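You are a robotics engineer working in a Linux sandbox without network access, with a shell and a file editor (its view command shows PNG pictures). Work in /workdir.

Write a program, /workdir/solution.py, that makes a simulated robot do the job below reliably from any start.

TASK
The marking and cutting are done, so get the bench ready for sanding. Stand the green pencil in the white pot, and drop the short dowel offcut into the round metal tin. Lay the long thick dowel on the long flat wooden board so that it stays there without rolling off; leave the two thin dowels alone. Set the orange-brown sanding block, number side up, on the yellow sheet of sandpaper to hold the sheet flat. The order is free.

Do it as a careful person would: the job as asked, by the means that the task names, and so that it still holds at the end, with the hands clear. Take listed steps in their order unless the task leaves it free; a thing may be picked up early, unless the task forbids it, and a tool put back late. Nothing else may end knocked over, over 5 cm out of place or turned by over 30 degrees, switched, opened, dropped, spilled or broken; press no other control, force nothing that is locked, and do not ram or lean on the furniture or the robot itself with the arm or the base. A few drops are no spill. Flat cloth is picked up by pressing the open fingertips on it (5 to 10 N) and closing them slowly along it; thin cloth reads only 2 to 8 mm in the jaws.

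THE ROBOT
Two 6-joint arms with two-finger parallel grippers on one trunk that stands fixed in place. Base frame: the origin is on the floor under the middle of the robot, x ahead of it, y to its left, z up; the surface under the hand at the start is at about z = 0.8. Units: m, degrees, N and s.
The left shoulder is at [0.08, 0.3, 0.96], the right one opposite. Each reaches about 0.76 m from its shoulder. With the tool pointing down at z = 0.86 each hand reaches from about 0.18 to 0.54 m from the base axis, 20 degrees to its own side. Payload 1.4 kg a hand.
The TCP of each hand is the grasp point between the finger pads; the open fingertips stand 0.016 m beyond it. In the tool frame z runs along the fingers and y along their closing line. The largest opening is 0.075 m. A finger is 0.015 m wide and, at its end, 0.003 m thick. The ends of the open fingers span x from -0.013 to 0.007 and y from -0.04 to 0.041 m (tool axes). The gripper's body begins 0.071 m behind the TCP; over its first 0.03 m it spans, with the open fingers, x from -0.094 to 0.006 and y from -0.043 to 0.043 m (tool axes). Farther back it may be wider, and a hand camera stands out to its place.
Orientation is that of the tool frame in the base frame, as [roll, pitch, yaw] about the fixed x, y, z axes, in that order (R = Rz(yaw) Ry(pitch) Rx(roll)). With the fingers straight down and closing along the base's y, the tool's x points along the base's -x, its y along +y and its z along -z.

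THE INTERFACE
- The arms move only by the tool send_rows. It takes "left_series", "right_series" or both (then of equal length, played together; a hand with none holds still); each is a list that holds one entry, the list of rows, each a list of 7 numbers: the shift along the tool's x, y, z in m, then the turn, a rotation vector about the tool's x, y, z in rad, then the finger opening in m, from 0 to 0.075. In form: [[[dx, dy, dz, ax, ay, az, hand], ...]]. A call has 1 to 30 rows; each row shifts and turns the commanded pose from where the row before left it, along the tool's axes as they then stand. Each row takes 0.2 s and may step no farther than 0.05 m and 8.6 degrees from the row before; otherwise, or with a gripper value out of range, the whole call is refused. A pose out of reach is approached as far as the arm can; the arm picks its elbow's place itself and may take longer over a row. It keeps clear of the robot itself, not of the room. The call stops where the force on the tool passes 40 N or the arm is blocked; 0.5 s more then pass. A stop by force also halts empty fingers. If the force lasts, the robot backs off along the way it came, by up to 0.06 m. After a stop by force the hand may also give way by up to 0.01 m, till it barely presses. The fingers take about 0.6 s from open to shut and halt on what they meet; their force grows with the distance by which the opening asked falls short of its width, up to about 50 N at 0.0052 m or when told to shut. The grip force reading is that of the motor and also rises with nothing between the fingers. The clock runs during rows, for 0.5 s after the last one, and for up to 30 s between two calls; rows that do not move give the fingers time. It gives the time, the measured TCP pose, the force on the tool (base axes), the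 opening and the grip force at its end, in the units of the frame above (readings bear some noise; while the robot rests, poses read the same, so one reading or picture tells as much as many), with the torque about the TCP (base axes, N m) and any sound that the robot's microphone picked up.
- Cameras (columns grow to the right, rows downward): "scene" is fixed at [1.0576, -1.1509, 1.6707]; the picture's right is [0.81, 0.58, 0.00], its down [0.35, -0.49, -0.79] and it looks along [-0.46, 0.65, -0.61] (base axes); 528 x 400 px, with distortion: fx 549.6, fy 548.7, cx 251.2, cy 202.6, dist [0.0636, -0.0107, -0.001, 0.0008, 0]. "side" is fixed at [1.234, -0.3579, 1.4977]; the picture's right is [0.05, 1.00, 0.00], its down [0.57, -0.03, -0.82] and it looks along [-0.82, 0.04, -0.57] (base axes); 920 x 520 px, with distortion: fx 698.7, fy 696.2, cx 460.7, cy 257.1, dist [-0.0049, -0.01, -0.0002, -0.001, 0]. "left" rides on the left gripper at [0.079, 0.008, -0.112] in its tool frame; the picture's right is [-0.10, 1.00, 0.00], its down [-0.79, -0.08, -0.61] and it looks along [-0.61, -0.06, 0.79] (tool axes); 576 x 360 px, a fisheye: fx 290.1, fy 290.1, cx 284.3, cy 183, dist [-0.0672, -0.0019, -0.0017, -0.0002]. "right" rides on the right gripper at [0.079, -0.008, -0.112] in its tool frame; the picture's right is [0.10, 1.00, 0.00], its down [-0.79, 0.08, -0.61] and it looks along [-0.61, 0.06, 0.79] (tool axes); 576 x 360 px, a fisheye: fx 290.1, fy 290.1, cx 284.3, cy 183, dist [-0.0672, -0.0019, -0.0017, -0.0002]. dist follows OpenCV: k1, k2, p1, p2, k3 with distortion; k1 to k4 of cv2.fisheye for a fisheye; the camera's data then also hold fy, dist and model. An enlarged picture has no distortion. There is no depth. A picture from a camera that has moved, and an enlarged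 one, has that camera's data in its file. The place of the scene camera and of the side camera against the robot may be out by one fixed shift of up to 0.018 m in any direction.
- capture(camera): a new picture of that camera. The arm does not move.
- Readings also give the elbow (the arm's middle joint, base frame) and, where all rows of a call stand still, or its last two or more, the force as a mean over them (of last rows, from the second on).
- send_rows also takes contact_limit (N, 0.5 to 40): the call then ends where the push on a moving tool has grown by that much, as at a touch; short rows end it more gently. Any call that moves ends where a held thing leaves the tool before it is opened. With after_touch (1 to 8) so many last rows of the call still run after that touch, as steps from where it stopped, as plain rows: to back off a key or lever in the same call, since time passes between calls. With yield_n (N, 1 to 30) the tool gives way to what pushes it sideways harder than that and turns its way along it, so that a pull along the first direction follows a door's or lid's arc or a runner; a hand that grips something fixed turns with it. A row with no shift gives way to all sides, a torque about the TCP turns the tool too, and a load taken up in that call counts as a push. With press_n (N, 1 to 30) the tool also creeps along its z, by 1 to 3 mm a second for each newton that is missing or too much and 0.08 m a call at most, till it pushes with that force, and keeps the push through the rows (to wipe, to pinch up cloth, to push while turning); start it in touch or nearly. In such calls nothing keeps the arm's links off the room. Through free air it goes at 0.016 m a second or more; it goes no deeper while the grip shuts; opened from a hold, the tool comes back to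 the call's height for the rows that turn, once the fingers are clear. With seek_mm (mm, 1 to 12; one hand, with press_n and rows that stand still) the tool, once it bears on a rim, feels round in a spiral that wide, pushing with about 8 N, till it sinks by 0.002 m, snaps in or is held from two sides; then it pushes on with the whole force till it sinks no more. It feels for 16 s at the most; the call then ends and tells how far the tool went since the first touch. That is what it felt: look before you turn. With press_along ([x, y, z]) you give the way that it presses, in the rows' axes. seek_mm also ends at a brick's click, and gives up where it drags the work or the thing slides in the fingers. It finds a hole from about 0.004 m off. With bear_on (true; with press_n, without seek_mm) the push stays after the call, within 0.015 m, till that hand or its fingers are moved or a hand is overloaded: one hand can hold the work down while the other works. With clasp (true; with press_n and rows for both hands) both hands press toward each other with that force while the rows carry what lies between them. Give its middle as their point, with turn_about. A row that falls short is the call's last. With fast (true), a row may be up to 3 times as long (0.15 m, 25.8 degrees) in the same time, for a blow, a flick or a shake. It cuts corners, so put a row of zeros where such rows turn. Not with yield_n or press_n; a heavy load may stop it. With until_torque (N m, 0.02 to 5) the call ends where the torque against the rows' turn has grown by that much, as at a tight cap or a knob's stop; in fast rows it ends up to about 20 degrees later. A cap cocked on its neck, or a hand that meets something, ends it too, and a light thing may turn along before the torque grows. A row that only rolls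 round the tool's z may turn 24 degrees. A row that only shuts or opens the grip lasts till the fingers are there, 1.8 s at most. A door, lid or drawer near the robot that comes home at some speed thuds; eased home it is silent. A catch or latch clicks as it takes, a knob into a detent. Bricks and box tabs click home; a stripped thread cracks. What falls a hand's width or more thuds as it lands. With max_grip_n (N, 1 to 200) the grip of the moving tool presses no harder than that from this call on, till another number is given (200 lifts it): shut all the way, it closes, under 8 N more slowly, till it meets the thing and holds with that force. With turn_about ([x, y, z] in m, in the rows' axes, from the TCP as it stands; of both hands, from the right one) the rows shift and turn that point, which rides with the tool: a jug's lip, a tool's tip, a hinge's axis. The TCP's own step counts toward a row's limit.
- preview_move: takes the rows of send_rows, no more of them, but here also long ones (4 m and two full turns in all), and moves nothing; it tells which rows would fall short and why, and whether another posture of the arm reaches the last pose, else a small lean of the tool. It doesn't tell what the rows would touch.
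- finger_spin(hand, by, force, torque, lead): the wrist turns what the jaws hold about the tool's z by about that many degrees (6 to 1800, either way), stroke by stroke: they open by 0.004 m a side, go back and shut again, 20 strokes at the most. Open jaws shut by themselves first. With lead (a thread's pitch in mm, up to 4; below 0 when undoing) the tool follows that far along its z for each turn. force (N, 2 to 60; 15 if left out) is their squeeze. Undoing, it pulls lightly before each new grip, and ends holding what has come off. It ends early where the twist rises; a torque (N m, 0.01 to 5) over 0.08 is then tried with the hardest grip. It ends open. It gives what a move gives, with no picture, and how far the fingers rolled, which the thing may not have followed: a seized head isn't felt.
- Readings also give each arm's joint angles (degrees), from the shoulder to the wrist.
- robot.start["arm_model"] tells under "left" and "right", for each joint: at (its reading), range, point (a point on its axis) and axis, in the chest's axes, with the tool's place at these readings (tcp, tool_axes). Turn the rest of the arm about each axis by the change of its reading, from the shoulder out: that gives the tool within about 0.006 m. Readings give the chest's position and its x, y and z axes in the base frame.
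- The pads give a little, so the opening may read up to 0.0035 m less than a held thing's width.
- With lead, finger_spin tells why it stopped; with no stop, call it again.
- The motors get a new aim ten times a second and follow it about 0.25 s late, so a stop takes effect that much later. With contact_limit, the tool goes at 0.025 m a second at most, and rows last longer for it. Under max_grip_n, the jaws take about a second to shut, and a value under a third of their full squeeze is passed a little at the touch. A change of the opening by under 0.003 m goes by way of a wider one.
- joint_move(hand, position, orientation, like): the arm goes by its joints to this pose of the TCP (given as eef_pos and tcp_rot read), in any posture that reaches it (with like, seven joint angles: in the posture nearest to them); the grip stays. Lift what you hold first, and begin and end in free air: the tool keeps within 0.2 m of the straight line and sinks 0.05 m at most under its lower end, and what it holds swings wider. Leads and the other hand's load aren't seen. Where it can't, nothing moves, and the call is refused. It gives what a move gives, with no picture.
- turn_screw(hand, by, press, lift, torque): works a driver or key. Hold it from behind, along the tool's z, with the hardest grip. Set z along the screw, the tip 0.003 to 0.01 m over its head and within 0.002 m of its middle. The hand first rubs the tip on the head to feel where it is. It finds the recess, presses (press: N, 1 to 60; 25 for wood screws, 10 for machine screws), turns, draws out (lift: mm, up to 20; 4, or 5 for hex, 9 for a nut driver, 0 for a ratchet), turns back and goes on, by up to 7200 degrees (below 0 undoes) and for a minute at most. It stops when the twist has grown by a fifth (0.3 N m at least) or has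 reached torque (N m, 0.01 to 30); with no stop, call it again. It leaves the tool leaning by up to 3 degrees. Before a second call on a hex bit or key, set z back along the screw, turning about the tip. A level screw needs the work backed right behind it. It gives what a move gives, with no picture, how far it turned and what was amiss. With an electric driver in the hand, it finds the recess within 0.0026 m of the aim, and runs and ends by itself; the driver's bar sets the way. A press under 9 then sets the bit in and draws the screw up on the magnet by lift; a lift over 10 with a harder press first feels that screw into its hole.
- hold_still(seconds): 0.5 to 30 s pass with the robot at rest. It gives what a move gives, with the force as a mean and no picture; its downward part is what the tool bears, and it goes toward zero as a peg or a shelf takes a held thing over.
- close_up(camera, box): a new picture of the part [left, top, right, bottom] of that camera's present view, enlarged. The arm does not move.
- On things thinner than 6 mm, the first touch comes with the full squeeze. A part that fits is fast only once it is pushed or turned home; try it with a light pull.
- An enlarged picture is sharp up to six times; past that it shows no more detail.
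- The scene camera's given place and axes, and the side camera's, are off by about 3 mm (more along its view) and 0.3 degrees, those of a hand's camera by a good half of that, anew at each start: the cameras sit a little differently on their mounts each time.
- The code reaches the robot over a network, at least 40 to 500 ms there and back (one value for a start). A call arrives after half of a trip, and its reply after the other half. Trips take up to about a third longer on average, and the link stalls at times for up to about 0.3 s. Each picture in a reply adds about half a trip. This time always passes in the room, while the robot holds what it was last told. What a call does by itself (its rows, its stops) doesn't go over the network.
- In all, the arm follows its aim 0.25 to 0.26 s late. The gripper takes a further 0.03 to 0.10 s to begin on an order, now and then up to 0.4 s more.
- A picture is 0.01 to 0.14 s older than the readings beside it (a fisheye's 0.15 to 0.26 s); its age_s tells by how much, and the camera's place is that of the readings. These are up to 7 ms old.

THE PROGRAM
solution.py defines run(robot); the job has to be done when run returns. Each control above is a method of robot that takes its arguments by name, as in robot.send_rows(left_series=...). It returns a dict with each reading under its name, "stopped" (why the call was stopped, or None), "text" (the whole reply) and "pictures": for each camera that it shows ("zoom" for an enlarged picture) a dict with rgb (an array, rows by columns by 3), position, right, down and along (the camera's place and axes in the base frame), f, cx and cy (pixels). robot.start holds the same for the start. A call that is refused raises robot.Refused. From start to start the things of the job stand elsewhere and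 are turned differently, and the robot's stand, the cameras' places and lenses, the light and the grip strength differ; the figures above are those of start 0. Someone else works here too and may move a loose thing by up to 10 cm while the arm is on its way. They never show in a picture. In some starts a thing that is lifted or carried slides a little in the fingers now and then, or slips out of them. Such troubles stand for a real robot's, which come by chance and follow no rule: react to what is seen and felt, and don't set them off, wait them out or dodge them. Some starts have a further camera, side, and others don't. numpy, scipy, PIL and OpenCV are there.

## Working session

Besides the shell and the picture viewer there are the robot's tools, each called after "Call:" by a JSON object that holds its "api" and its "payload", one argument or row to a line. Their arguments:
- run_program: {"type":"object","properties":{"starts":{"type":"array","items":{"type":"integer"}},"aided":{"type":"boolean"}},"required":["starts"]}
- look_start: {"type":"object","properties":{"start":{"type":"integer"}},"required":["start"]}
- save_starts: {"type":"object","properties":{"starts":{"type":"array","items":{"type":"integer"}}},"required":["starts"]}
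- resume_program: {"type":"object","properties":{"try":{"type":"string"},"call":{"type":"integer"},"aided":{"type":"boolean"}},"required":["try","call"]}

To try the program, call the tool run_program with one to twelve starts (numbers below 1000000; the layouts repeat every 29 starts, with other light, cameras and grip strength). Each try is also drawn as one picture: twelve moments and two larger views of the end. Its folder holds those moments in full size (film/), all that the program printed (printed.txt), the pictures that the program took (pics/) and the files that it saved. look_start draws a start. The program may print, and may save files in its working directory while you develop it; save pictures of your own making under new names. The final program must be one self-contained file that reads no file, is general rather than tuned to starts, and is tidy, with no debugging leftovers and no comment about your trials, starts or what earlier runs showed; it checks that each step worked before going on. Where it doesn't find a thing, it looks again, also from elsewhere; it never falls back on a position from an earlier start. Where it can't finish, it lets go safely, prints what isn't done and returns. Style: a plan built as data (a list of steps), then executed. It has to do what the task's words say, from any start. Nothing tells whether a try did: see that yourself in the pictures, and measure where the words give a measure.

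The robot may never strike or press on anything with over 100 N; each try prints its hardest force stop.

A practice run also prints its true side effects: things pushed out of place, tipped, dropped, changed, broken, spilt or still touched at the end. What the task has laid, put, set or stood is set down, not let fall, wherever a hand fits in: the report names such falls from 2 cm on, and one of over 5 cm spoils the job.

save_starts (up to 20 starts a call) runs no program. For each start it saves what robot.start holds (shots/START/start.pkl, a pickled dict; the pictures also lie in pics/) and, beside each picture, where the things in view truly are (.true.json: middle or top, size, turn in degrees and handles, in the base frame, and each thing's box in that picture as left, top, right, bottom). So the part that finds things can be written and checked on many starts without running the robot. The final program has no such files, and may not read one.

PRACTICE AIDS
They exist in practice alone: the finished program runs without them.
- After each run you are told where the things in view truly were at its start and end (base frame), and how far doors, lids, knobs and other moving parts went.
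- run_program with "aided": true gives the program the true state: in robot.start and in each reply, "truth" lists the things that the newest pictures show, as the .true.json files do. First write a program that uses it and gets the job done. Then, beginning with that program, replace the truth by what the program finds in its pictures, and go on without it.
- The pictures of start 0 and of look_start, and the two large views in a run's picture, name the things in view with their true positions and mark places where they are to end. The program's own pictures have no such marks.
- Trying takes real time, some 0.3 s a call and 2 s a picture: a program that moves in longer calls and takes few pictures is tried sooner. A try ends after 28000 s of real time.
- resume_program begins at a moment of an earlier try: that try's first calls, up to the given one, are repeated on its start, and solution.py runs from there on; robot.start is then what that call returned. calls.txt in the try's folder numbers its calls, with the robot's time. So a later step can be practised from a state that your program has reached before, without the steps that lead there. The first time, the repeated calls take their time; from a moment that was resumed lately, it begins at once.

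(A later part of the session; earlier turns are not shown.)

```bash
cd /workdir && sed -n 1,420p solution.py
```

```text
"""Get the bench ready for sanding.

The known shapes of the things are fitted to the edges in every picture. One joint estimate holds their places, the
cameras' errors and the arms' calibration, so that each look also tells where the fingers truly are. PLAN, at the end
of the file, lists the four steps. Each is a pick and a place, chosen for reach and clearance, watched on the way,
checked in pictures afterwards and tried again if the check fails.
"""
import copy
import itertools
from collections import namedtuple

import cv2
import numpy as np
from scipy.spatial import ConvexHull
from scipy.spatial.transform import Rotation

BENCH_Z = 0.8
UP = np.array([0.0, 0.0, 1.0])


# ---------------------------------------------------------------- geometry

def unit(v):
    return v / (np.linalg.norm(v, axis=-1, keepdims=True) + 1e-12)


def turn(rotvec):
    return Rotation.from_rotvec(rotvec).as_matrix()


def rotvec(matrix):
    return Rotation.from_matrix(matrix).as_rotvec()


def heading(v):
    return np.degrees(np.arctan2(v[1], v[0]))


def toward(degrees):
    return np.array([np.cos(np.radians(degrees)), np.sin(np.radians(degrees)), 0.0])


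class Pose:
    """A rigid placement, or a batch of them: position p and rotation R."""

    def __init__(self, p=(0, 0, 0), R=None):
        self.p = np.array(p, float)
        self.R = np.eye(3) if R is None else np.array(R, float)

    def __matmul__(self, other):
        return Pose((self.R @ other.p[..., None])[..., 0] + self.p, self.R @ other.R)

    def __getitem__(self, index):
        return Pose(self.p[index], self.R[index])

    def inverse(self):
        back = self.R.swapaxes(-1, -2)
        return Pose(-(back @ self.p[..., None])[..., 0], back)

    def out(self, points):
        return points @ self.R.swapaxes(-1, -2) + (self.p if self.p.ndim == 1 else self.p[:, None])

    def into(self, points):
        return (points - self.p) @ self.R

    def shifted(self, shift):
        return Pose(self.p + shift, self.R)

    def nudged(self, delta):
        """Shifted by delta[:3] and turned about its own origin by delta[3:], in the outer axes."""
        return Pose(self.p + delta[..., :3], turn(delta[..., 3:]) @ self.R)

    def minus(self, other):
        """The nudge that takes the other pose to this one."""
        return np.r_[self.p - other.p, rotvec(self.R @ other.R.T)]


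def flat_pose(x, y, z, yaw=0.0):
    return Pose((x, y, z), turn(UP * np.radians(yaw)))


class Solid:
    """A convex body: its face planes, and short pieces of its edges for outlines."""

    def __init__(self, corners, spacing=0.006):
        corners = np.array(corners, float)
        hull = ConvexHull(corners)
        self.corners = corners[hull.vertices]
        self.middle = self.corners.mean(0)
        self.radius = np.linalg.norm(self.corners - self.middle, axis=1).max()
        self.planes = np.unique(hull.equations.round(6), axis=0)
        normals, pieces = hull.equations[:, :3], []
        for face, (triangle, neighbours) in enumerate(zip(hull.simplices, hull.neighbors)):
            for k, other in enumerate(neighbours):
                if other > face and normals[face] @ normals[other] < 0.9999:
                    a, b = corners[np.delete(triangle, k)]
                    n = int(np.ceil(np.linalg.norm(b - a) / spacing))
                    pieces += [(a + (b - a) * (i + 0.5) / n, (b - a) / n, normals[face], normals[other])
                               for i in range(n)]
        self.middles, self.spans, self.left, self.right = np.moveaxis(np.array(pieces), 1, 0)

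    def gap(self, points):
        """A lower bound of each point's distance to the body, negative inside."""
        return (points @ self.planes[:, :3].T + self.planes[:, 3]).max(-1)

    def crossing(self, eye, points, margin):
        """Where the lines from the eye (0) through the points (1) enter the body; inf if they miss."""
        rays, entry = points - eye, np.full(len(points), np.inf)
        miss = np.linalg.norm(np.cross(unit(rays), self.middle - eye), axis=1)
        near = miss < self.radius + 2 * margin
        height = self.planes[:, :3] @ eye + self.planes[:, 3] - margin
        slope = self.planes[:, :3] @ rays[near].T
        at = -height[:, None] / np.where(abs(slope) < 1e-9, 1e-9, slope)
        enter = np.where(slope < 0, at, -np.inf).max(0)
        leave = np.where(slope >= 0, at, np.inf).min(0)
        entry[near] = np.where((enter < leave) & (leave > 0), enter, np.inf)
        return entry


def box(low, high):
    return np.array(list(itertools.product(*zip(low, high))), float)


def slab(length, width, height, chamfer=0.0):
    half = np.array([length, width, height]) / 2
    return np.vstack([box(-h, h) for h in half - chamfer * (1 - np.eye(3))])


def lathe(profile, axis, sides=24):
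    """Corners of a round body from (place along the axis, radius) pairs."""
    a = np.linspace(0, 2 * np.pi, sides, endpoint=False)
    rings = [np.c_[np.full(sides, s), r * np.cos(a), r * np.sin(a)] for s, r in profile]
    return np.roll(np.vstack(rings), axis, axis=1)


def rod(length, radius, sides=24):
    return lathe([(-length / 2, radius), (length / 2, radius)], 0, sides)


def can(height, radius, sides=24):
    return lathe([(-height / 2, radius), (height / 2, radius)], 2, sides)


# ---------------------------------------------------------------- the robot's build

HANDS = ("right", "left")
SHOULDER = {"left": np.array([0.06, 0.3, 0.96]), "right": np.array([0.06, -0.3, 0.96])}
# An arm's zero posture has the upper arm upright and the forearm and tool level; places are from the shoulder.
JOINT_POINTS = np.array([[0, 0, 0], [0.02, 0, 0], [0.02, 0, 0.264], [0.265, 0, 0.324],
                         [0.339, 0, 0.324], [0.339, 0, 0.324]])
JOINT_AXES = np.eye(3)[[2, 1, 1, 1, 2, 0]]
JOINT_LOW = np.radians([-100, -60, -62, -88, -80, -118])
JOINT_HIGH = np.radians([100, 110, 85, 88, 80, 118])
TOOL_AT_ZERO = Pose((0.5053, 0, 0.28), [[0, 0, 1], [0, 1, 0], [-1, 0, 0]])
OPEN = 0.075
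TIP = 0.016
CAMERA_PLACE = np.array([0.079, 0, -0.112])


def other_hand(hand):
    return HANDS[hand == HANDS[0]]


def link_poses(joints):
    """How each of the six links has moved from the zero posture."""
    moved, out = Pose(), []
    for k, (point, axis) in enumerate(zip(JOINT_POINTS, JOINT_AXES)):
        R = turn(joints[..., k, None] * axis)
        moved = moved @ Pose(point - R @ point, R)
        out.append(moved)
    return out


def joints_for(tool):
    """Joint angles for tool poses given from the shoulder; out of reach, the elbow comes out straight."""
    wrist = tool.p - tool.R @ (TOOL_AT_ZERO.R.T @ (TOOL_AT_ZERO.p - JOINT_POINTS[5]))
    swing = np.arctan2(wrist[..., 1], wrist[..., 0])
    R = turn(-swing[..., None] * UP) @ tool.R
    pitch = np.arctan2(-R[..., 2, 2], R[..., 0, 2])
    R = turn(-pitch[..., None] * JOINT_AXES[1]) @ R
    link = JOINT_POINTS[4, 0] - JOINT_POINTS[3, 0]
    ahead = np.hypot(wrist[..., 0], wrist[..., 1]) - JOINT_POINTS[1, 0] - link * np.cos(pitch)
    above = wrist[..., 2] + link * np.sin(pitch)
    forearm = JOINT_POINTS[3] - JOINT_POINTS[2]
    a, b = JOINT_POINTS[2, 2], np.linalg.norm(forearm)
    bend = np.arccos(np.clip((ahead ** 2 + above ** 2 - a * a - b * b) / (2 * a * b), -1, 1))
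    lean = np.arctan2(ahead, above) - np.arctan2(b * np.sin(bend), a + b * np.cos(bend))
    elbow = bend - np.arctan2(forearm[0], forearm[2])
    return np.stack([swing, lean, elbow, pitch - lean - elbow, np.arcsin(np.clip(R[..., 1, 2], -1, 1)),
                     np.arctan2(R[..., 2, 1], -R[..., 2, 0])], -1)


def joint_room(joints):
    """Degrees left to the nearest joint limit."""
    return np.degrees(np.minimum(joints - JOINT_LOW, JOINT_HIGH - joints).min(-1))


def tool_axes(yaw, tilt):
    """Fingers down, then leaning by tilt toward the heading yaw, with a level closing line."""
    angles = np.stack(np.broadcast_arrays(yaw, -np.asarray(tilt, float)), -1)
    return Rotation.from_euler("ZY", angles, degrees=True).as_matrix() @ np.diag([-1.0, 1.0, -1.0])


def bar(a, b, radius):
    a, b = np.array(a, float), np.array(b, float)
    along = Rotation.align_vectors([b - a], [[1, 0, 0]])[0].as_matrix()
    return Pose((a + b) / 2, along).out(rod(np.linalg.norm(b - a), radius, 8))


def finger_part(sections, side):
    """Corners from (z, back edge, thickness) sections; the inner face is at y = 0."""
    return [(x, side * y, z) for z, back, thick in sections for x in (back, 0.007) for y in (0, thick)]


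FINGER_SECTIONS = ([(TIP, -0.008, 0.003), (0.008, -0.013, 0.005), (-0.05, -0.045, 0.021)],
                   [(-0.05, -0.045, 0.021), (-0.066, -0.094, 0.023), (-0.08, -0.094, 0.023)])
FINGERS = [(side, Solid(finger_part(sections, side), 0.007)) for side in (-1, 1) for sections in FINGER_SECTIONS]
PALM = [Solid(box((-0.094, -0.044, -0.101), (0.006, 0.044, -0.071)), 0.015),
        Solid(bar((-0.044, 0, -0.1), (-0.044, 0, -0.2), 0.032), 0.02)]
CAMERA_PARTS = [Solid(Pose((0.086, 0, -0.121), turn([0, -0.66, 0])).out(slab(0.024, 0.042, 0.024)), 0.012),
                Solid(bar((-0.02, 0, -0.13), (0.08, 0, -0.122), 0.013), 0.015)]
ARM_LINKS = [(0, Solid(bar((0, 0, -0.07), (0, 0, 0.04), 0.05), 0.04)),
             (1, Solid(bar((0.02, 0, -0.03), (0.02, 0, 0.3), 0.05), 0.04)),
             (2, Solid(bar((0.0, 0, 0.3), (0.29, 0, 0.324), 0.05), 0.04)),
             (3, Solid(box((0.235, -0.036, 0.29), (0.372, 0.036, 0.422)), 0.03))]
TRUNK = [Solid(box((-0.12, -0.43, 0.8), (0.15, 0.43, 0.895)), 1.0),
         Solid(bar((0, 0, 0.89), (0, 0, 1.8), 0.035), 1.0)]


# ---------------------------------------------------------------- the things and how they look

ANY_YAW = np.arange(0, 180, 5)
LENGTHWISE = np.arange(60, 120, 1.0)  # long things lie roughly along the bench


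class Kind:
    """A thing's body, the part of it that shows a clear outline, its colour class, and how fast it is carried.

    It may be sought as a narrower colour class, so that parts of other things do not pass for it."""

    def __init__(self, corners, tone, yaws=(0.0,), shown=None, spacing=0.006, opening=OPEN, topples=False, pace=0.12,
                 sought_as=None):
        self.body = Solid(corners, spacing)
        self.shown = self.body if shown is None else Solid(shown, spacing)
        self.tone, self.sought_as, self.turns = tone, sought_as or tone, turn(np.outer(np.radians(yaws), UP))
        if topples:
            self.turns = np.vstack([self.turns, turn(np.outer(np.radians(ANY_YAW[::4]), UP)) @ turn([0, np.pi / 2, 0])])
        self.size = np.ptp(self.body.corners, axis=0)
        self.rest = BENCH_Z + self.size[2] / 2
        middle, half = self.shown.corners.mean(0), np.ptp(self.shown.corners, axis=0) / 2
        self.core = middle + np.random.default_rng(0).uniform(-0.6, 0.6, (12, 3)) * half
        self.inset = min(0.006, half[1])
        self.long = self.size[0] > 0.5
        self.width, self.opening, self.pace = self.size[1], opening, pace
        self.dots = np.vstack([self.body.corners, self.body.middles[::1 + len(self.body.middles) // 150]])


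KINDS = {
    "board": Kind(slab(0.66, 0.089, 0.038, 0.002), "pale", LENGTHWISE, spacing=0.012),
    "dowel": Kind(rod(0.762, 0.016), "pale", LENGTHWISE, spacing=0.012, opening=0.048, pace=0.035),  # it rolls easily
    "thin dowel": Kind(rod(0.914, 0.008, 12), "pale", LENGTHWISE, spacing=0.02),
    "other thin dowel": Kind(rod(0.914, 0.008, 12), "pale", LENGTHWISE, spacing=0.02),
    "pot": Kind(can(0.1, 0.039), "white"),
    "tin": Kind(can(0.07, 0.05), "metal", shown=can(0.002, 0.05, 32) + UP * 0.034),
    "block": Kind(slab(0.12, 0.064, 0.032, 0.003), "cork", ANY_YAW),
    "sheet": Kind(slab(0.14, 0.115, 0.0005), "yellow", ANY_YAW),
    "pencil": Kind(rod(0.172, 0.004, 12), "green", ANY_YAW, shown=rod(0.133, 0.0038, 12), opening=0.024),
    "grey block": Kind(slab(0.12, 0.064, 0.032, 0.003), "white", ANY_YAW),
    "offcut": Kind(can(0.03, 0.0155), "pale", opening=0.045, topples=True, sought_as="warm pale"),
}
TIMBER = ("board", "dowel")
BYSTANDERS = ("thin dowel", "other thin dowel", "grey block")
# Weights on (log R, log G, log B) under which a thing of each colour class stands out from the bench by about 1.
EDGE_WEIGHTS = {"pale": [(0, 0.5, 1.0)],
                "white": [(0, 0.5, 1.0), (-2, 0, 2)],
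                "metal": [(-2.5, 0, 2.5), (0, 0.7, 0.7)],
                "cork": [(4, 0, -2.5), (2.5, -3, 0), (4, 0, -4), (0, -1.5, 2.5)],
                "yellow": [(1, 2, -2.4)],
                "green": [(-2, 2, 0)]}
HAND_SIGHT = 0.6  # a hand's camera shows farther things too coarsely


def apart(name, first, second):
    """How far the outline of a thing lies apart between two poses."""
    corners = KINDS[name].body.corners
    return np.linalg.norm(first.out(corners)[:, None] - second.out(corners), axis=-1).min(1).max()


def ramp(value, low, high):
    return np.clip((value - low) / (high - low), 0, 1)


def tones_of(shade):
    """How much each pixel belongs to each colour class, from its log colour relative to the bench."""
    light, green, blue = shade[..., 1], shade[..., 1] - shade[..., 0], shade[..., 2] - shade[..., 1]
    neutral = ramp(green + blue, 0.18, 0.32)
    yellow = ramp(-blue, 0.17, 0.25) * ramp(light, 0.0, 0.2) * ramp(-green, -0.25, -0.15)
    pale = ramp(light + blue, 0.22, 0.45) * ramp(-green, -0.6, -0.45)
    return {"pale": pale,
            "warm pale": pale * ramp(-green - blue, -0.47, -0.4),
            "white": neutral * ramp(light, -0.3, 0.1),
            "metal": neutral * ramp(-light, -0.7, -0.2),
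            "yellow": yellow,
            "cork": ramp(0.4 * np.maximum(light, 0) - green - blue, 0.11, 0.2) * (1 - yellow),
            "green": ramp(green - 0.85 * np.maximum(blue, 0), 0.1, 0.25)}


def sample(image, pixels):
    """Interpolated values of an image at pixel places of any shape."""
    flat = pixels.reshape(-1, 2).astype(np.float32)
    count = len(flat)
    flat = np.vstack([flat, np.zeros((1000 - count % 1000, 2), np.float32)])
    values = cv2.remap(image, flat.reshape(-1, 1000, 2), None, cv2.INTER_LINEAR, borderMode=cv2.BORDER_REPLICATE)
    return values.reshape(len(flat), -1)[:count].reshape(pixels.shape[:-1] + image.shape[2:])


class View:
    """One picture, with its lens and the pose (x right, y down, z along) that it was taken from."""

    def __init__(self, camera, picture):
        self.camera = camera
        self.rgb = np.asarray(picture["rgb"])
        self.focal = np.array([picture["f"], picture.get("fy", picture["f"])])
        self.centre = np.array([picture["cx"], picture["cy"]])
        self.dist = np.array(picture.get("dist", np.zeros(5)), float)
        self.fisheye = picture.get("model") == "fisheye"
        axes = np.array([picture["right"], picture["down"], picture["along"]]).T
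        self.told = self.pose = Pose(picture["position"], Rotation.from_matrix(axes).as_matrix())
        self.shade = np.log(cv2.GaussianBlur(self.rgb.astype(np.float32), (0, 0), 0.6) + 8)
        self.tones, self.robot_parts, self.masks = {}, [], {}
        self.seen, self.doubted = set(), set()  # things that it shows in their places, and that it speaks against

    def project(self, points):
        """Pixel places of points, and whether each is inside the picture."""
        local = self.pose.into(points)
        across, depth, d = local[..., :2], local[..., 2:], self.dist
        if self.fisheye:
            radius = np.linalg.norm(across, axis=-1, keepdims=True) + 1e-9
            angle = np.arctan2(radius, depth)
            seen, s = (angle < 1.07) & (np.hypot(radius, depth) < HAND_SIGHT), np.minimum(angle, 1.4) ** 2
            plane = across / radius * angle * (1 + s * (d[0] + s * (d[1] + s * (d[2] + s * d[3]))))
        else:
            plane = across / np.maximum(depth, 0.01)
            s = (plane ** 2).sum(-1, keepdims=True)
            seen = (depth > 0.01) & (s < 1.5)
            plane = plane * (1 + s * (d[0] + s * (d[1] + s * d[4])) + 2 * plane @ d[[3, 2], None]) + s * d[[3, 2]]
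        pixels = plane * self.focal + self.centre
        inside = (pixels > 2) & (pixels < np.array(self.rgb.shape[1::-1]) - 3)
        return pixels, seen[..., 0] & inside.all(-1)

    def pixel_slopes(self, points):
        """d pixel / d point, as (n, 2, 3)."""
        pixels = self.project(points + 1e-5 * np.eye(4, 3)[:, None])[0]
        return np.moveaxis(pixels[:3] - pixels[3], 0, -1) / 1e-5

    def hidden(self, points, placed, margin=0.002, depth=1.0):
        """Whether the line of sight to each point meets one of the placed solids before that relative depth."""
        hidden = np.zeros(len(points), bool)
        for solid, pose in placed:
            hidden |= solid.crossing(pose.into(self.pose.p), pose.into(points), margin) < depth
        return hidden

    def covered(self, key, placed):
        """A mask of the pixels in which the placed solids appear; it is kept under the key."""
        if key not in self.masks:
            height, width = self.rgb.shape[:2]
            step = max(3, width // 200)
            grid = np.stack(np.meshgrid(np.arange(0, width, step), np.arange(0, height, step)), -1) + (step - 1) / 2
            lens = np.array([[self.focal[0], 0, self.centre[0]], [0, self.focal[1], self.centre[1]], [0, 0, 1]])
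            undistort = cv2.fisheye.undistortPoints if self.fisheye else cv2.undistortPoints
            plane = undistort(grid.reshape(-1, 1, 2), lens, self.dist)[:, 0]
            rays = self.pose.out(unit(np.c_[plane, np.ones(len(plane))]))
            mask = self.hidden(rays, placed, 0.002, 3.0).reshape(grid.shape[:2])
            self.masks[key] = mask.repeat(step, 0).repeat(step, 1)[:height, :width]
        return self.masks[key]

    def bench_shade(self):
        """The bench's own log colour: the middle value of the brown pixels on the work area."""
        grid = np.stack(np.meshgrid(np.arange(0.35, 0.8, 0.01), np.arange(-0.7, 0.3, 0.01), BENCH_Z), -1)
        pixels, seen = self.project(grid.reshape(-1, 3))
        shades = sample(self.shade, pixels[seen])
        return np.median(shades[shades[:, 0] - shades[:, 2] > 0.25], axis=0)


def silhouette(solid, pose, eye, skip_near_end=False):
    """The edge pieces on a solid's outline: their middles, their spans and the outward directions."""
    to_eye = pose.into(eye) - solid.middles
    left_seen = (solid.left * to_eye).sum(1) > 0
    on_outline = left_seen != ((solid.right * to_eye).sum(1) > 0)
    if skip_near_end:  # end grain is as dark as the bench
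        on_outline &= abs(np.where(left_seen, solid.left[:, 0], solid.right[:, 0])) < 0.5
    outward = unit(np.cross(solid.spans[on_outline], to_eye[on_outline]))
    outward *= np.sign((outward * (solid.left + solid.right)[on_outline]).sum(1))[:, None]
    return pose.out(solid.middles[on_outline]), solid.spans[on_outline] @ pose.R.T, outward @ pose.R.T


class Outline:
    """The pieces of a thing's outline that a view should show, in pixels."""

    def __init__(self, view, kind, pose, in_front=(), alike=()):
        points, spans, outward = silhouette(kind.shown, pose, view.pose.p, kind.long)
        pixels, seen = view.project(points)
        seen[seen] = ~(view.hidden(points[seen], in_front) | view.hidden(points[seen], alike, depth=np.inf))
        lengths = np.linalg.norm(spans, axis=1)
        self.share = lengths[seen].sum() / max(lengths.sum(), 1e-9)
        self.view, self.tone = view, kind.tone
        self.points, self.pixels = points[seen], pixels[seen]
        self.slopes = view.pixel_slopes(self.points)
        along = np.einsum("nij,nj->ni", self.slopes, spans[seen])
        self.normals = unit(along[:, ::-1] * [1, -1])
        self.normals *= np.sign(np.einsum("ni,nij,nj->n", self.normals, self.slopes, outward[seen]))[:, None]
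        # Offsets are counted in pixels, or in steps of 0.6 mm where the picture is finer than the shapes are known.
        self.grain = np.maximum(1, 0.0006 * np.linalg.norm(self.slopes[:, 0], axis=1))[:, None]
        self.weights = np.minimum(np.linalg.norm(along, axis=1) / 10 / self.grain[:, 0], 1)

    def motion(self, origin):
        """d pixel / d nudge of the pieces about an origin, as (n, 2, 6)."""
        return np.concatenate([self.slopes, np.cross((self.points - origin)[:, None], self.slopes)], -1)

    def edges(self, reach):
```

```bash
cd /workdir && sed -n 1330,1856p solution.py
```

```text
            raise Trouble(stopped)

    def follow(self, hand, path, speed, keep_bias, friction=FRICTION):
        """Move through close-set postures, starting and ending gently, with the command ahead by the friction.

        What the command is ahead beyond that is kept or let fade."""
        way = way_along(read_pose(hand, path))
        count = int(np.ceil(1.3 * way[-1] / (0.2 * speed)))
        pace = np.minimum(1.6 * np.sin((np.arange(count) + 0.5) / count * np.pi), 1)
        parts = np.cumsum(pace) / pace.sum()
        rows = resample(path, way, parts * way[-1])
        last, drag, aims = self.world.joints[hand], self.drags[hand], []
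        bias = self.aims[hand] - last - friction * drag
        for row, part in zip(rows, parts):
            drag, last = np.clip(drag + (row - last) / np.radians(0.2), -1, 1), row
            aims.append(row + friction * drag + bias * (1 if keep_bias else 1 - part))
        self.drags[hand] = drag
        self.send({hand: np.clip(aims + aims[-1:], JOINT_LOW, JOINT_HIGH)})

    def travel(self, hand, goal):
        """Go to a posture by a free way."""
        for _ in range(2):
            path = route(self.world, hand, goal, max(self.world.widths[hand], self.openings[hand]))
            if path is None:
                raise Trouble(f"there is no free way for the {hand} hand")
            load = self.world.loads[hand]
            self.follow(hand, path, KINDS[load[0]].pace if load else 0.17, keep_bias=False)
            if np.linalg.norm(self.lead(hand)) < 0.03:
                return
            self.aims[hand] = self.world.joints[hand]

    def glide(self, hand, tool, speed=0.06, friction=FRICTION):
        """Go straight to a tool pose."""
        start = self.world.tool(hand)
        line = start.nudged(np.outer(np.linspace(0, 1, 15), tool.minus(start)))
        self.follow(hand, np.clip(self.world.reach(hand, line), JOINT_LOW, JOINT_HIGH), speed, True, friction)

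    def in_step(self, tools):
        """Take both hands through their tool poses together."""
        aims = {hand: self.world.reach(hand, tools[hand]) + self.aims[hand] - self.world.joints[hand] for hand in tools}
        self.send({hand: np.clip(aims[hand], JOINT_LOW, JOINT_HIGH) for hand in aims})

    def shift(self, hand, by, speed=0.06):
        """Go straight by that much, or as far as the joints allow."""
        line = self.world.tool(hand).shifted(np.outer(np.linspace(0, 1, 15), by))
        room = joint_room(self.world.reach(hand, line))
        allowed = np.minimum.accumulate(room) >= min(0, room[0])
        self.glide(hand, Pose(line.p[allowed][-1], line.R), speed)

    def lead(self, hand):
        """How far the command lies ahead of the tool."""
        return read_pose(hand, self.aims[hand]).p - read_pose(hand, self.world.joints[hand]).p

    def settle(self, hand, tool, tolerance, sideways=np.inf):
        """Go straight to a tool pose and work off what is left, but not against a hindrance. Returns the miss.

        Along the closing line the tolerance may be tighter."""
        for boldness in (1, 0.6, 0.4, 0.3, 0.2, 0.2):
            self.glide(hand, tool, 0.04, boldness * FRICTION)
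            miss = tool.p - self.world.tool(hand).p
            arrived = np.linalg.norm(miss) < tolerance and abs(miss @ tool.R[:, 1]) < sideways
            if arrived or self.lead(hand) @ unit(miss) > PRESSING:
                break
        return np.linalg.norm(miss)

    def ease(self, hand):
        """Stop pushing: command the posture that the arm has."""
        self.drags[hand] = np.zeros(6)
        self.send({hand: [self.world.joints[hand]] * 2})

    def withdraw(self, hand):
        """Stop pushing, and draw the hand up and back till it is over the job's things."""
        tool = self.world.tool(hand)
        if tool.p[2] < OVERHEAD_Z - 0.01:
            way = unit(UP - 0.5 * tool.R[:, 2])
            self.ease(hand)
            self.shift(hand, way * min(0.07, (OVERHEAD_Z - tool.p[2]) / way[2]))
            self.travel(hand, overhead(self.world, hand, self.world.tool(hand)))

    def jaws(self, hand, opening, rows=3, force=200):
        self.openings[hand] = float(np.clip(opening, 0, OPEN))
        self.play({hand: np.tile(self.aims[hand], (1 + rows, 1))}, max_grip_n=force)

    def holds(self, hand, name):
        return abs(self.world.widths[hand] - KINDS[name].width + 0.001) < 0.004

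    def look(self, camera, wanted=()):
        return self.world.observe(camera, self.robot.capture(camera=camera)["pictures"][camera], wanted)

    def park(self, *hands):
        for hand in hands:
            if abs(self.world.joints[hand] - PARKED).max() > 0.05:
                self.travel(hand, PARKED)


# ---------------------------------------------------------------- finding things

LOOKOUTS = {"right": np.radians([(0, 13, -5, 74, 0, 0), (-22, 36, -34, 76, 0, 0), (21, 30, -23, 73, 0, -25)]),
            "left": np.radians([(-24, 31, -28, 79, 0, 0), (-35, 35, -25, 68, 0, 25)])}


def survey(rig):
    """Look the bench over with every camera, which also tells how the arms truly stand."""
    world = rig.world
    for hand in HANDS:
        rig.shift(hand, UP * 0.1, 0.15)
        rig.follow(hand, between(world.joints[hand], PARKED), 0.17, keep_bias=False)
    if not take_stock(rig, itertools.chain(rig.fixed_cameras, tour(rig, reversed(HANDS)))):
        for name in TIMBER:
            world.forget(name)
        take_stock(rig, itertools.chain(tour(rig, HANDS), rig.fixed_cameras))


def take_stock(rig, cameras):
    """Seek everything with these cameras. Returns whether they agree on the timber, which glare can pass for."""
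    world, doubts = rig.world, []
    for camera in cameras:
        sought = [name for name in KINDS if name in world.astray or KINDS[name].long]
        view = rig.look(camera, [name for name in sought if camera not in HANDS or name not in BYSTANDERS])
        doubts += [(name, world.pose(name)) for name in TIMBER if name in view.doubted - view.seen]
    standing = [name for name, pose in doubts if apart(name, pose, world.pose(name)) < 0.03]
    return all(standing.count(name) < 2 for name in TIMBER)


def tour(rig, hands):
    """Take the hands to their lookouts, yielding the camera at each."""
    for hand in hands:
        for lookout in LOOKOUTS[hand]:
            rig.travel(hand, lookout)
            yield hand
        rig.park(hand)


def viewpoints(rig, names):
    """Cameras to seek things with, one after the other; the hands move only as the need arises."""
    world = rig.world
    yield from rig.fixed_cameras
    rig.park(*HANDS)
    yield from rig.fixed_cameras
    for name in filter(world.knows, sorted(names)):
        top = world.pose(name).p + UP * KINDS[name].size[2] / 2
        views = [Choice(cost, hand, tool, back) for hand in HANDS if not world.loads[hand]
                 for cost, tool, back in views_onto(top).ranked(world, hand, OPEN)[:1]]
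        if views:
            _, hand, tool, _ = min(views, key=lambda view: view.cost)
            rig.travel(hand, world.reach(hand, tool))
            yield hand
            rig.park(hand)
    yield from tour(rig, HANDS)


def sight(rig, names, cameras):
    """Look till each of the things has been seen; returns those that no camera showed."""
    unseen = set(names)
    for camera in cameras if unseen else ():
        unseen -= rig.look(camera, [name for name in KINDS if name in unseen]).seen
        if not unseen:
            break
    return unseen


def find(rig, *names):
    """Make sure of where things are now: near their last places first, then anywhere on the bench."""
    rig.missing -= set(names)
    for _ in range(2):
        names = sight(rig, names, viewpoints(rig, names))
        if not names:
            return
        for name in names:
            rig.world.lose_track(name)
    rig.missing |= names
    raise Trouble(f"the {' and the '.join(sorted(names))} cannot be found")


# ---------------------------------------------------------------- taking and placing

AWKWARD = 7.0  # the cost of a grip from which a thing is better moved first
REMEDIES = 3  # how often it may be moved for that
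SQUEEZE = 0.03  # how far the soft arms are sent into a thing to clasp it with a few newtons
LIGHT_GRIP = 8


def glance(rig, hands, name):
    """Look at a thing and at all that a shove could have brought into the hands' way. Returns what is amiss."""
    world = rig.world
    unseen = {name} | {other for other in world.anchors.keys() - {*BYSTANDERS, "sheet"} for hand in hands
                       if not (KINDS[other].long or world.holder(other))
                       and np.linalg.norm((world.pose(other).p - world.tool(hand).p)[:2]) < 0.22}
    doubted = {name}
    for camera in (*hands, *rig.fixed_cameras):
        if unseen or camera in hands:
            view = rig.look(camera, [name] if camera in hands else [other for other in KINDS if other in unseen])
            unseen -= {other for other in view.seen if not (camera in hands and KINDS[other].long)}
            doubted |= view.doubted
    return (unseen & doubted) - world.vouched


def look_into(rig, amiss):
    """Find things that seemed amiss; those that have not moved are vouched for from then on."""
    world = rig.world
    believed = {name: world.pose(name) for name in amiss}
    find(rig, *amiss)
    world.vouched |= {name for name in amiss if apart(name, believed[name], world.pose(name)) < 0.012}


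def close_in(rig, name, choices, stages):
    """Bring hands toward the tool poses chosen at a thing, looking round before and after each stage.

    Returns how little the thing has moved since the choice; where too much has changed, backs off and returns None."""
    world, planned, hands = rig.world, rig.world.pose(name), [choice.hand for choice in choices]
    for _, hand, tool, back in choices:
        rig.travel(hand, overhead(world, hand, tool.shifted(back)))
    for part in (*stages, None):
        amiss = glance(rig, hands, name)
        moved = world.pose(name) @ planned.inverse()
        if amiss or apart(name, world.pose(name), planned) > 0.012 or not all(
                is_free(world, hand, moved @ tool, back, rig.openings[hand], (name, "bench"))
                for _, hand, tool, back in choices):
            break
        if part is None:
            return moved
        if any(rig.settle(hand, (moved @ tool).shifted(part * back), 0.004) > 0.009 for _, hand, tool, back in choices):
            break
    for hand in hands:
        rig.withdraw(hand)
    rig.park(*hands)
    look_into(rig, amiss)
    find(rig, name)
    return None


def hover(rig, name, choice):
    """Bring an open hand close over a thing. Returns the grip, moved along with the thing, or None."""
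    rig.park(other_hand(choice.hand))
    rig.jaws(choice.hand, KINDS[name].opening)
    moved = close_in(rig, name, [choice], (1.0, 0.65))
    return moved and choice._replace(tool=moved @ choice.tool)


def grasp(rig, name, grip):
    """Go down round a thing and shut the fingers on it."""
    world, hand = rig.world, grip.hand
    for part, tolerance, sideways in ((0.45, 0.004, 0.0015), (0.2, 0.005, 0.002), (0.0, 0.003, 0.002)):
        if rig.settle(hand, grip.tool.shifted(part * grip.back), tolerance, sideways) > 0.009:
            raise Trouble(f"the fingers do not get down round the {name}")
    rig.jaws(hand, 0.0, 5)
    if not rig.holds(hand, name):
        raise Trouble(f"the fingers missed the {name}")
    tool = world.tool(hand)
    world.put(name, world.pose(name).shifted(-tool.R[:, 1] * tool.into(world.pose(name).p)[1]))
    world.origins[name] = world.pose(name)
    world.take_hold(hand, name)
    rig.ease(hand)


def slide(rig, step, present):
    """Slide a thing over the bench between both hands' fingertips. Returns whether that was worth trying."""
    world, name = rig.world, step.thing
    clasp, planned = choose_clasp(world, step, present), world.pose(name)
    if clasp is None:
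        return False
    for hand in HANDS:
        rig.jaws(hand, 0.0)
    moved = close_in(rig, name, clasp.pokes.values(), (1.0, 0.5, 0.0))
    if moved:
        squeeze = np.r_[np.linspace(0, 1, 8), np.ones(len(clasp.motion.p)), np.linspace(1, 0, 8)] * SQUEEZE
        motion = moved @ clasp.motion[np.clip(np.arange(len(squeeze)) - 8, 0, len(clasp.motion.p) - 1)]
        rig.in_step({hand: motion @ poke.tool.shifted(np.outer(squeeze, clasp.faces[hand].R[:, 0]))
                     for hand, poke in clasp.pokes.items()})
        world.put(name, motion[-1] @ planned)
        for hand in HANDS:
            rig.shift(hand, 0.06 * unit(UP - world.tool(hand).R[:, 2]))
        rig.park(*HANDS)
        find(rig, name)
    return True


def swing(rig, step, present):
    """Draw one end of a long thing away from what its middle lies against. Returns whether that was worth trying."""
    world, name = rig.world, step.thing
    plan = choose_swing(world, step, present)
    grip = plan and hover(rig, name, plan.grip)
    if grip:
        grasp(rig, name, grip)
        rig.glide(grip.hand, plan.motion @ world.tool(grip.hand), KINDS[name].pace)
        rig.ease(grip.hand)
        let_go(rig, grip.hand, UP)
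        rig.park(grip.hand)
        world.lose_track(name)
        find(rig, name)
    return plan is not None


def get_over(rig, step):
    """Bring an open hand over the step's thing, wherever that is moved to meanwhile. Returns the grip to take."""
    remedies = REMEDIES if step.remedy else 0
    for _ in range(6 + remedies):
        choice = choose_grip(rig.world, step)
        if remedies and (choice is None or choice.cost > AWKWARD) and step.remedy(rig, step, choice):
            remedies -= 1
        elif choice is None:
            raise Trouble(f"the {step.thing} cannot be gripped where it is")
        elif grip := hover(rig, step.thing, choice):
            return grip
    raise Trouble(f"the hand does not get over the {step.thing}")


def pick(rig, step):
    """Take the step's thing and lift it a little. Returns the hand that holds it."""
    world, name = rig.world, step.thing
    world.vouched.clear()
    find(rig, name, step.target)
    grip = get_over(rig, step)
    grasp(rig, name, grip)
    rig.shift(grip.hand, 0.045 * unit(grip.back))
    rig.look(grip.hand, [name])
    if step.target in HOLLOW:
        rig.travel(grip.hand, overhead(world, grip.hand, world.tool(grip.hand)))
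    return grip.hand


def place(rig, step, hand):
    """Bring the held thing to its target, wherever that is moved to meanwhile, and let go of it there."""
    world, name, target = rig.world, step.thing, step.target
    world.vouched.clear()
    for _ in range(8):
        choice = choose_spot(world, step, hand, world.loads[hand][1])
        if choice is None:
            raise Trouble(f"the {target} cannot be reached with the {name}")
        goal = world.pose(target).inverse() @ choice.tool @ world.loads[hand][1].inverse()
        rig.travel(hand, world.reach(hand, choice.tool.shifted(choice.back)))
        amiss = glance(rig, [hand], target)
        if amiss:
            look_into(rig, amiss)
            continue
        for camera in (hand, *rig.fixed_cameras) if step.watched else ():
            rig.look(camera, [name])
        planned = world.pose(target)
        tool = planned @ goal @ world.loads[hand][1]
        if np.linalg.norm(tool.minus(choice.tool) * (1, 1, 1, 0.1, 0.1, 0.1)) > 0.008 or not is_free(
                world, hand, tool, choice.back, KINDS[name].width + 0.014, step.rests_on):
            continue
        bring_close(rig, hand, tool, choice.back)
        sight(rig, [target], (hand, *rig.fixed_cameras))
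        if apart(target, world.pose(target), planned) < 0.015:
            lower(rig, hand, tool, choice.back)
            return let_go(rig, hand, choice.back, target in HOLLOW)
        rig.shift(hand, choice.back)
    raise Trouble(f"the {name} cannot be lined up with the {target}")


def short_of(rig, hand, tool, back):
    """How much of the way in to a tool pose is left."""
    return (rig.world.tool(hand).p - tool.p) @ unit(back)


def bring_close(rig, hand, tool, back):
    """Line the held thing up with its way in, and take it most of that way."""
    for left, tolerance in ((np.linalg.norm(back), 0.007), (0.014, 0.009)):
        rig.settle(hand, tool.shifted(unit(back) * min(left, short_of(rig, hand, tool, back))), tolerance)


def lower(rig, hand, tool, back):
    """Ease the held thing down to where it is let go, or till it bears on something just short of there."""
    for near_enough in (0.001, 0.002, 0.004, 0.006, 0.008):
        left = short_of(rig, hand, tool, back)
        if left < near_enough or rig.lead(hand) @ unit(back) < -PRESSING:
            break
        rig.glide(hand, rig.world.tool(hand).shifted(-left * unit(back)), 0.02)
    if short_of(rig, hand, tool, back) > 0.03:
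        raise Trouble(f"something is in the way of the {rig.world.loads[hand][0]}")
    rig.ease(hand)


def let_go(rig, hand, back, in_vessel=False):
    """Slacken the grip, open just enough to keep the thing from rolling, then wider, and draw the hand away."""
    world = rig.world
    rig.jaws(hand, 0.0, 4, LIGHT_GRIP)
    name = world.lose_hold(hand)
    if in_vessel:
        world.forget(name)
    rig.jaws(hand, KINDS[name].width + 0.006, 8, LIGHT_GRIP)
    rig.jaws(hand, KINDS[name].width + 0.016, 5)
    rig.shift(hand, 0.08 * unit(back if in_vessel else UP - 0.7 * world.tool(hand).R[:, 2]))
    rig.look(hand)


def put_back(rig, hand):
    """Set the held thing down on the bench again: where it came from, or else right below."""
    world = rig.world
    name, grip = world.loads[hand]
    spots = onto_bench(world.origins[name], grip).ranked(world, hand, KINDS[name].width + 0.014, (name, grip),
                                                         ("bench",))
    try:
        for _, tool, back in spots[:1]:
            rig.travel(hand, world.reach(hand, tool.shifted(back)))
            bring_close(rig, hand, tool, back)
            lower(rig, hand, tool, back)
    except Trouble as trouble:
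        print(f"While putting the {name} back: {trouble}")
    if world.loads[hand]:
        height = world.pose(name).out(KINDS[name].body.corners)[:, 2].min() - BENCH_Z
        for _ in range(int(height / 0.01)):
            if rig.settle(hand, world.tool(hand).shifted(-UP * 0.01), 0.004) > 0.004:
                break
        world.lose_track(name)
        let_go(rig, hand, UP)


def clear_hands(rig):
    """Put down what is held, draw the hands back from the work and park them."""
    world = rig.world
    for hand in HANDS * 2:
        try:
            if world.loads[hand]:
                put_back(rig, hand)
            elif world.widths[hand] > rig.openings[hand] + 0.002:
                rig.jaws(hand, world.widths[hand] + 0.012)
            rig.withdraw(hand)
            rig.park(hand)
        except SETBACKS as trouble:
            print(f"While clearing the {hand} hand: {trouble}")


# ---------------------------------------------------------------- the job

WARM, GREEN, DARK = np.array([1, 0, -1]), np.array([-1, 1, 0]), np.array([-0.25, -0.25, 0])


def shows_patch(rig, name, hue, area):
    """Whether some camera shows such a patch on the thing's top or in its mouth."""
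    for camera in viewpoints(rig, [name]):
        view = rig.look(camera, [name])
        if name in view.seen and rig.world.patch_area(view, name, hue) > area:
            return True
    return False


def resting_place(rig, name, support):
    """A thing's pose in its support's frame, or None while it is still moving."""
    world, poses = rig.world, []
    for _ in range(2):
        rig.note(rig.robot.hold_still(seconds=1.5))
        world.lose_track(name)
        find(rig, name, support)
        poses.append(world.pose(support).inverse() @ world.pose(name))
    return poses[1] if apart(name, *poses) < 0.012 else None


def dowel_lies_on_board(rig):
    place, half = resting_place(rig, "dowel", "board"), KINDS["board"].size / 2
    if place is None:
        return False
    ends = place.out(np.outer([-1, 1], (half[0], 0, 0)))
    return abs(place.p[0]) < 0.1 and (abs(ends[:, 1]) < half[1] - 0.012).all() and (ends[:, 2] > half[2]).all()


def block_lies_on_sheet(rig):
    place = resting_place(rig, "block", "sheet")
    return place is not None and (abs(place.p[:2]) < 0.022).all() and shows_patch(rig, "block", DARK, 4e-5)


def is_inside(rig, name, vessel, hue):
    """Whether a thing that has left the bench shows in the vessel's mouth."""
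    inside = name in rig.world.astray and shows_patch(rig, vessel, hue, 6e-5)
    if inside:
        rig.world.forget(name)
    return inside


def offcut_is_in_tin(rig):
    return is_inside(rig, "offcut", "tin", WARM)


def pencil_is_in_pot(rig):
    return is_inside(rig, "pencil", "pot", GREEN)


# rests_on: what the thing may touch as it is put down; watched: it is looked at again in the fingers before that;
# remedy: how it is moved over the bench where it lies badly for a grip.
Step = namedtuple("Step", "words thing target grips spots check rests_on watched remedy", defaults=((), False, None))
PLAN = [
    Step("lay the thick dowel on the board", "dowel", "board", dowel_grips, along_board, dowel_lies_on_board,
         rests_on=("board",), remedy=swing),
    Step("drop the offcut into the tin", "offcut", "tin", offcut_grips, into_tin, offcut_is_in_tin),
    Step("set the sanding block on the sandpaper", "block", "sheet", block_grips, onto_sheet, block_lies_on_sheet,
         rests_on=("bench",), watched=True, remedy=slide),
    Step("stand the pencil in the pot", "pencil", "pot", pencil_grips, into_pot, pencil_is_in_pot, watched=True),
]
ATTEMPTS = 3
ROUNDS = 3


def succeeds(rig, words, action):
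    """Run an action that tells whether it worked; after trouble, the hands are cleared."""
    try:
        return action(rig)
    except SETBACKS as trouble:
        print(f"While trying to {words}: {trouble}")
        clear_hands(rig)
        return False


def carry_out(rig, step):
    """Try a step till its check holds; one whose thing is missing is left for the next round."""
    def attempt(rig):
        hand = pick(rig, step)
        place(rig, step, hand)
        rig.park(hand)

    for _ in range(ATTEMPTS):
        succeeds(rig, step.words, attempt)
        if succeeds(rig, step.words, step.check) or step.thing in rig.missing:
            break


def run(robot):
    rig, left = Rig(robot), PLAN
    succeeds(rig, "look the bench over", survey)
    for _ in range(ROUNDS):
        for step in left:
            carry_out(rig, step)
        left = [step for step in PLAN if not succeeds(rig, step.words, step.check)]
        if not left:
            break
    clear_hands(rig)
    print("Not done: " + "; ".join(step.words for step in left) if left else "The bench is ready for sanding.")
```

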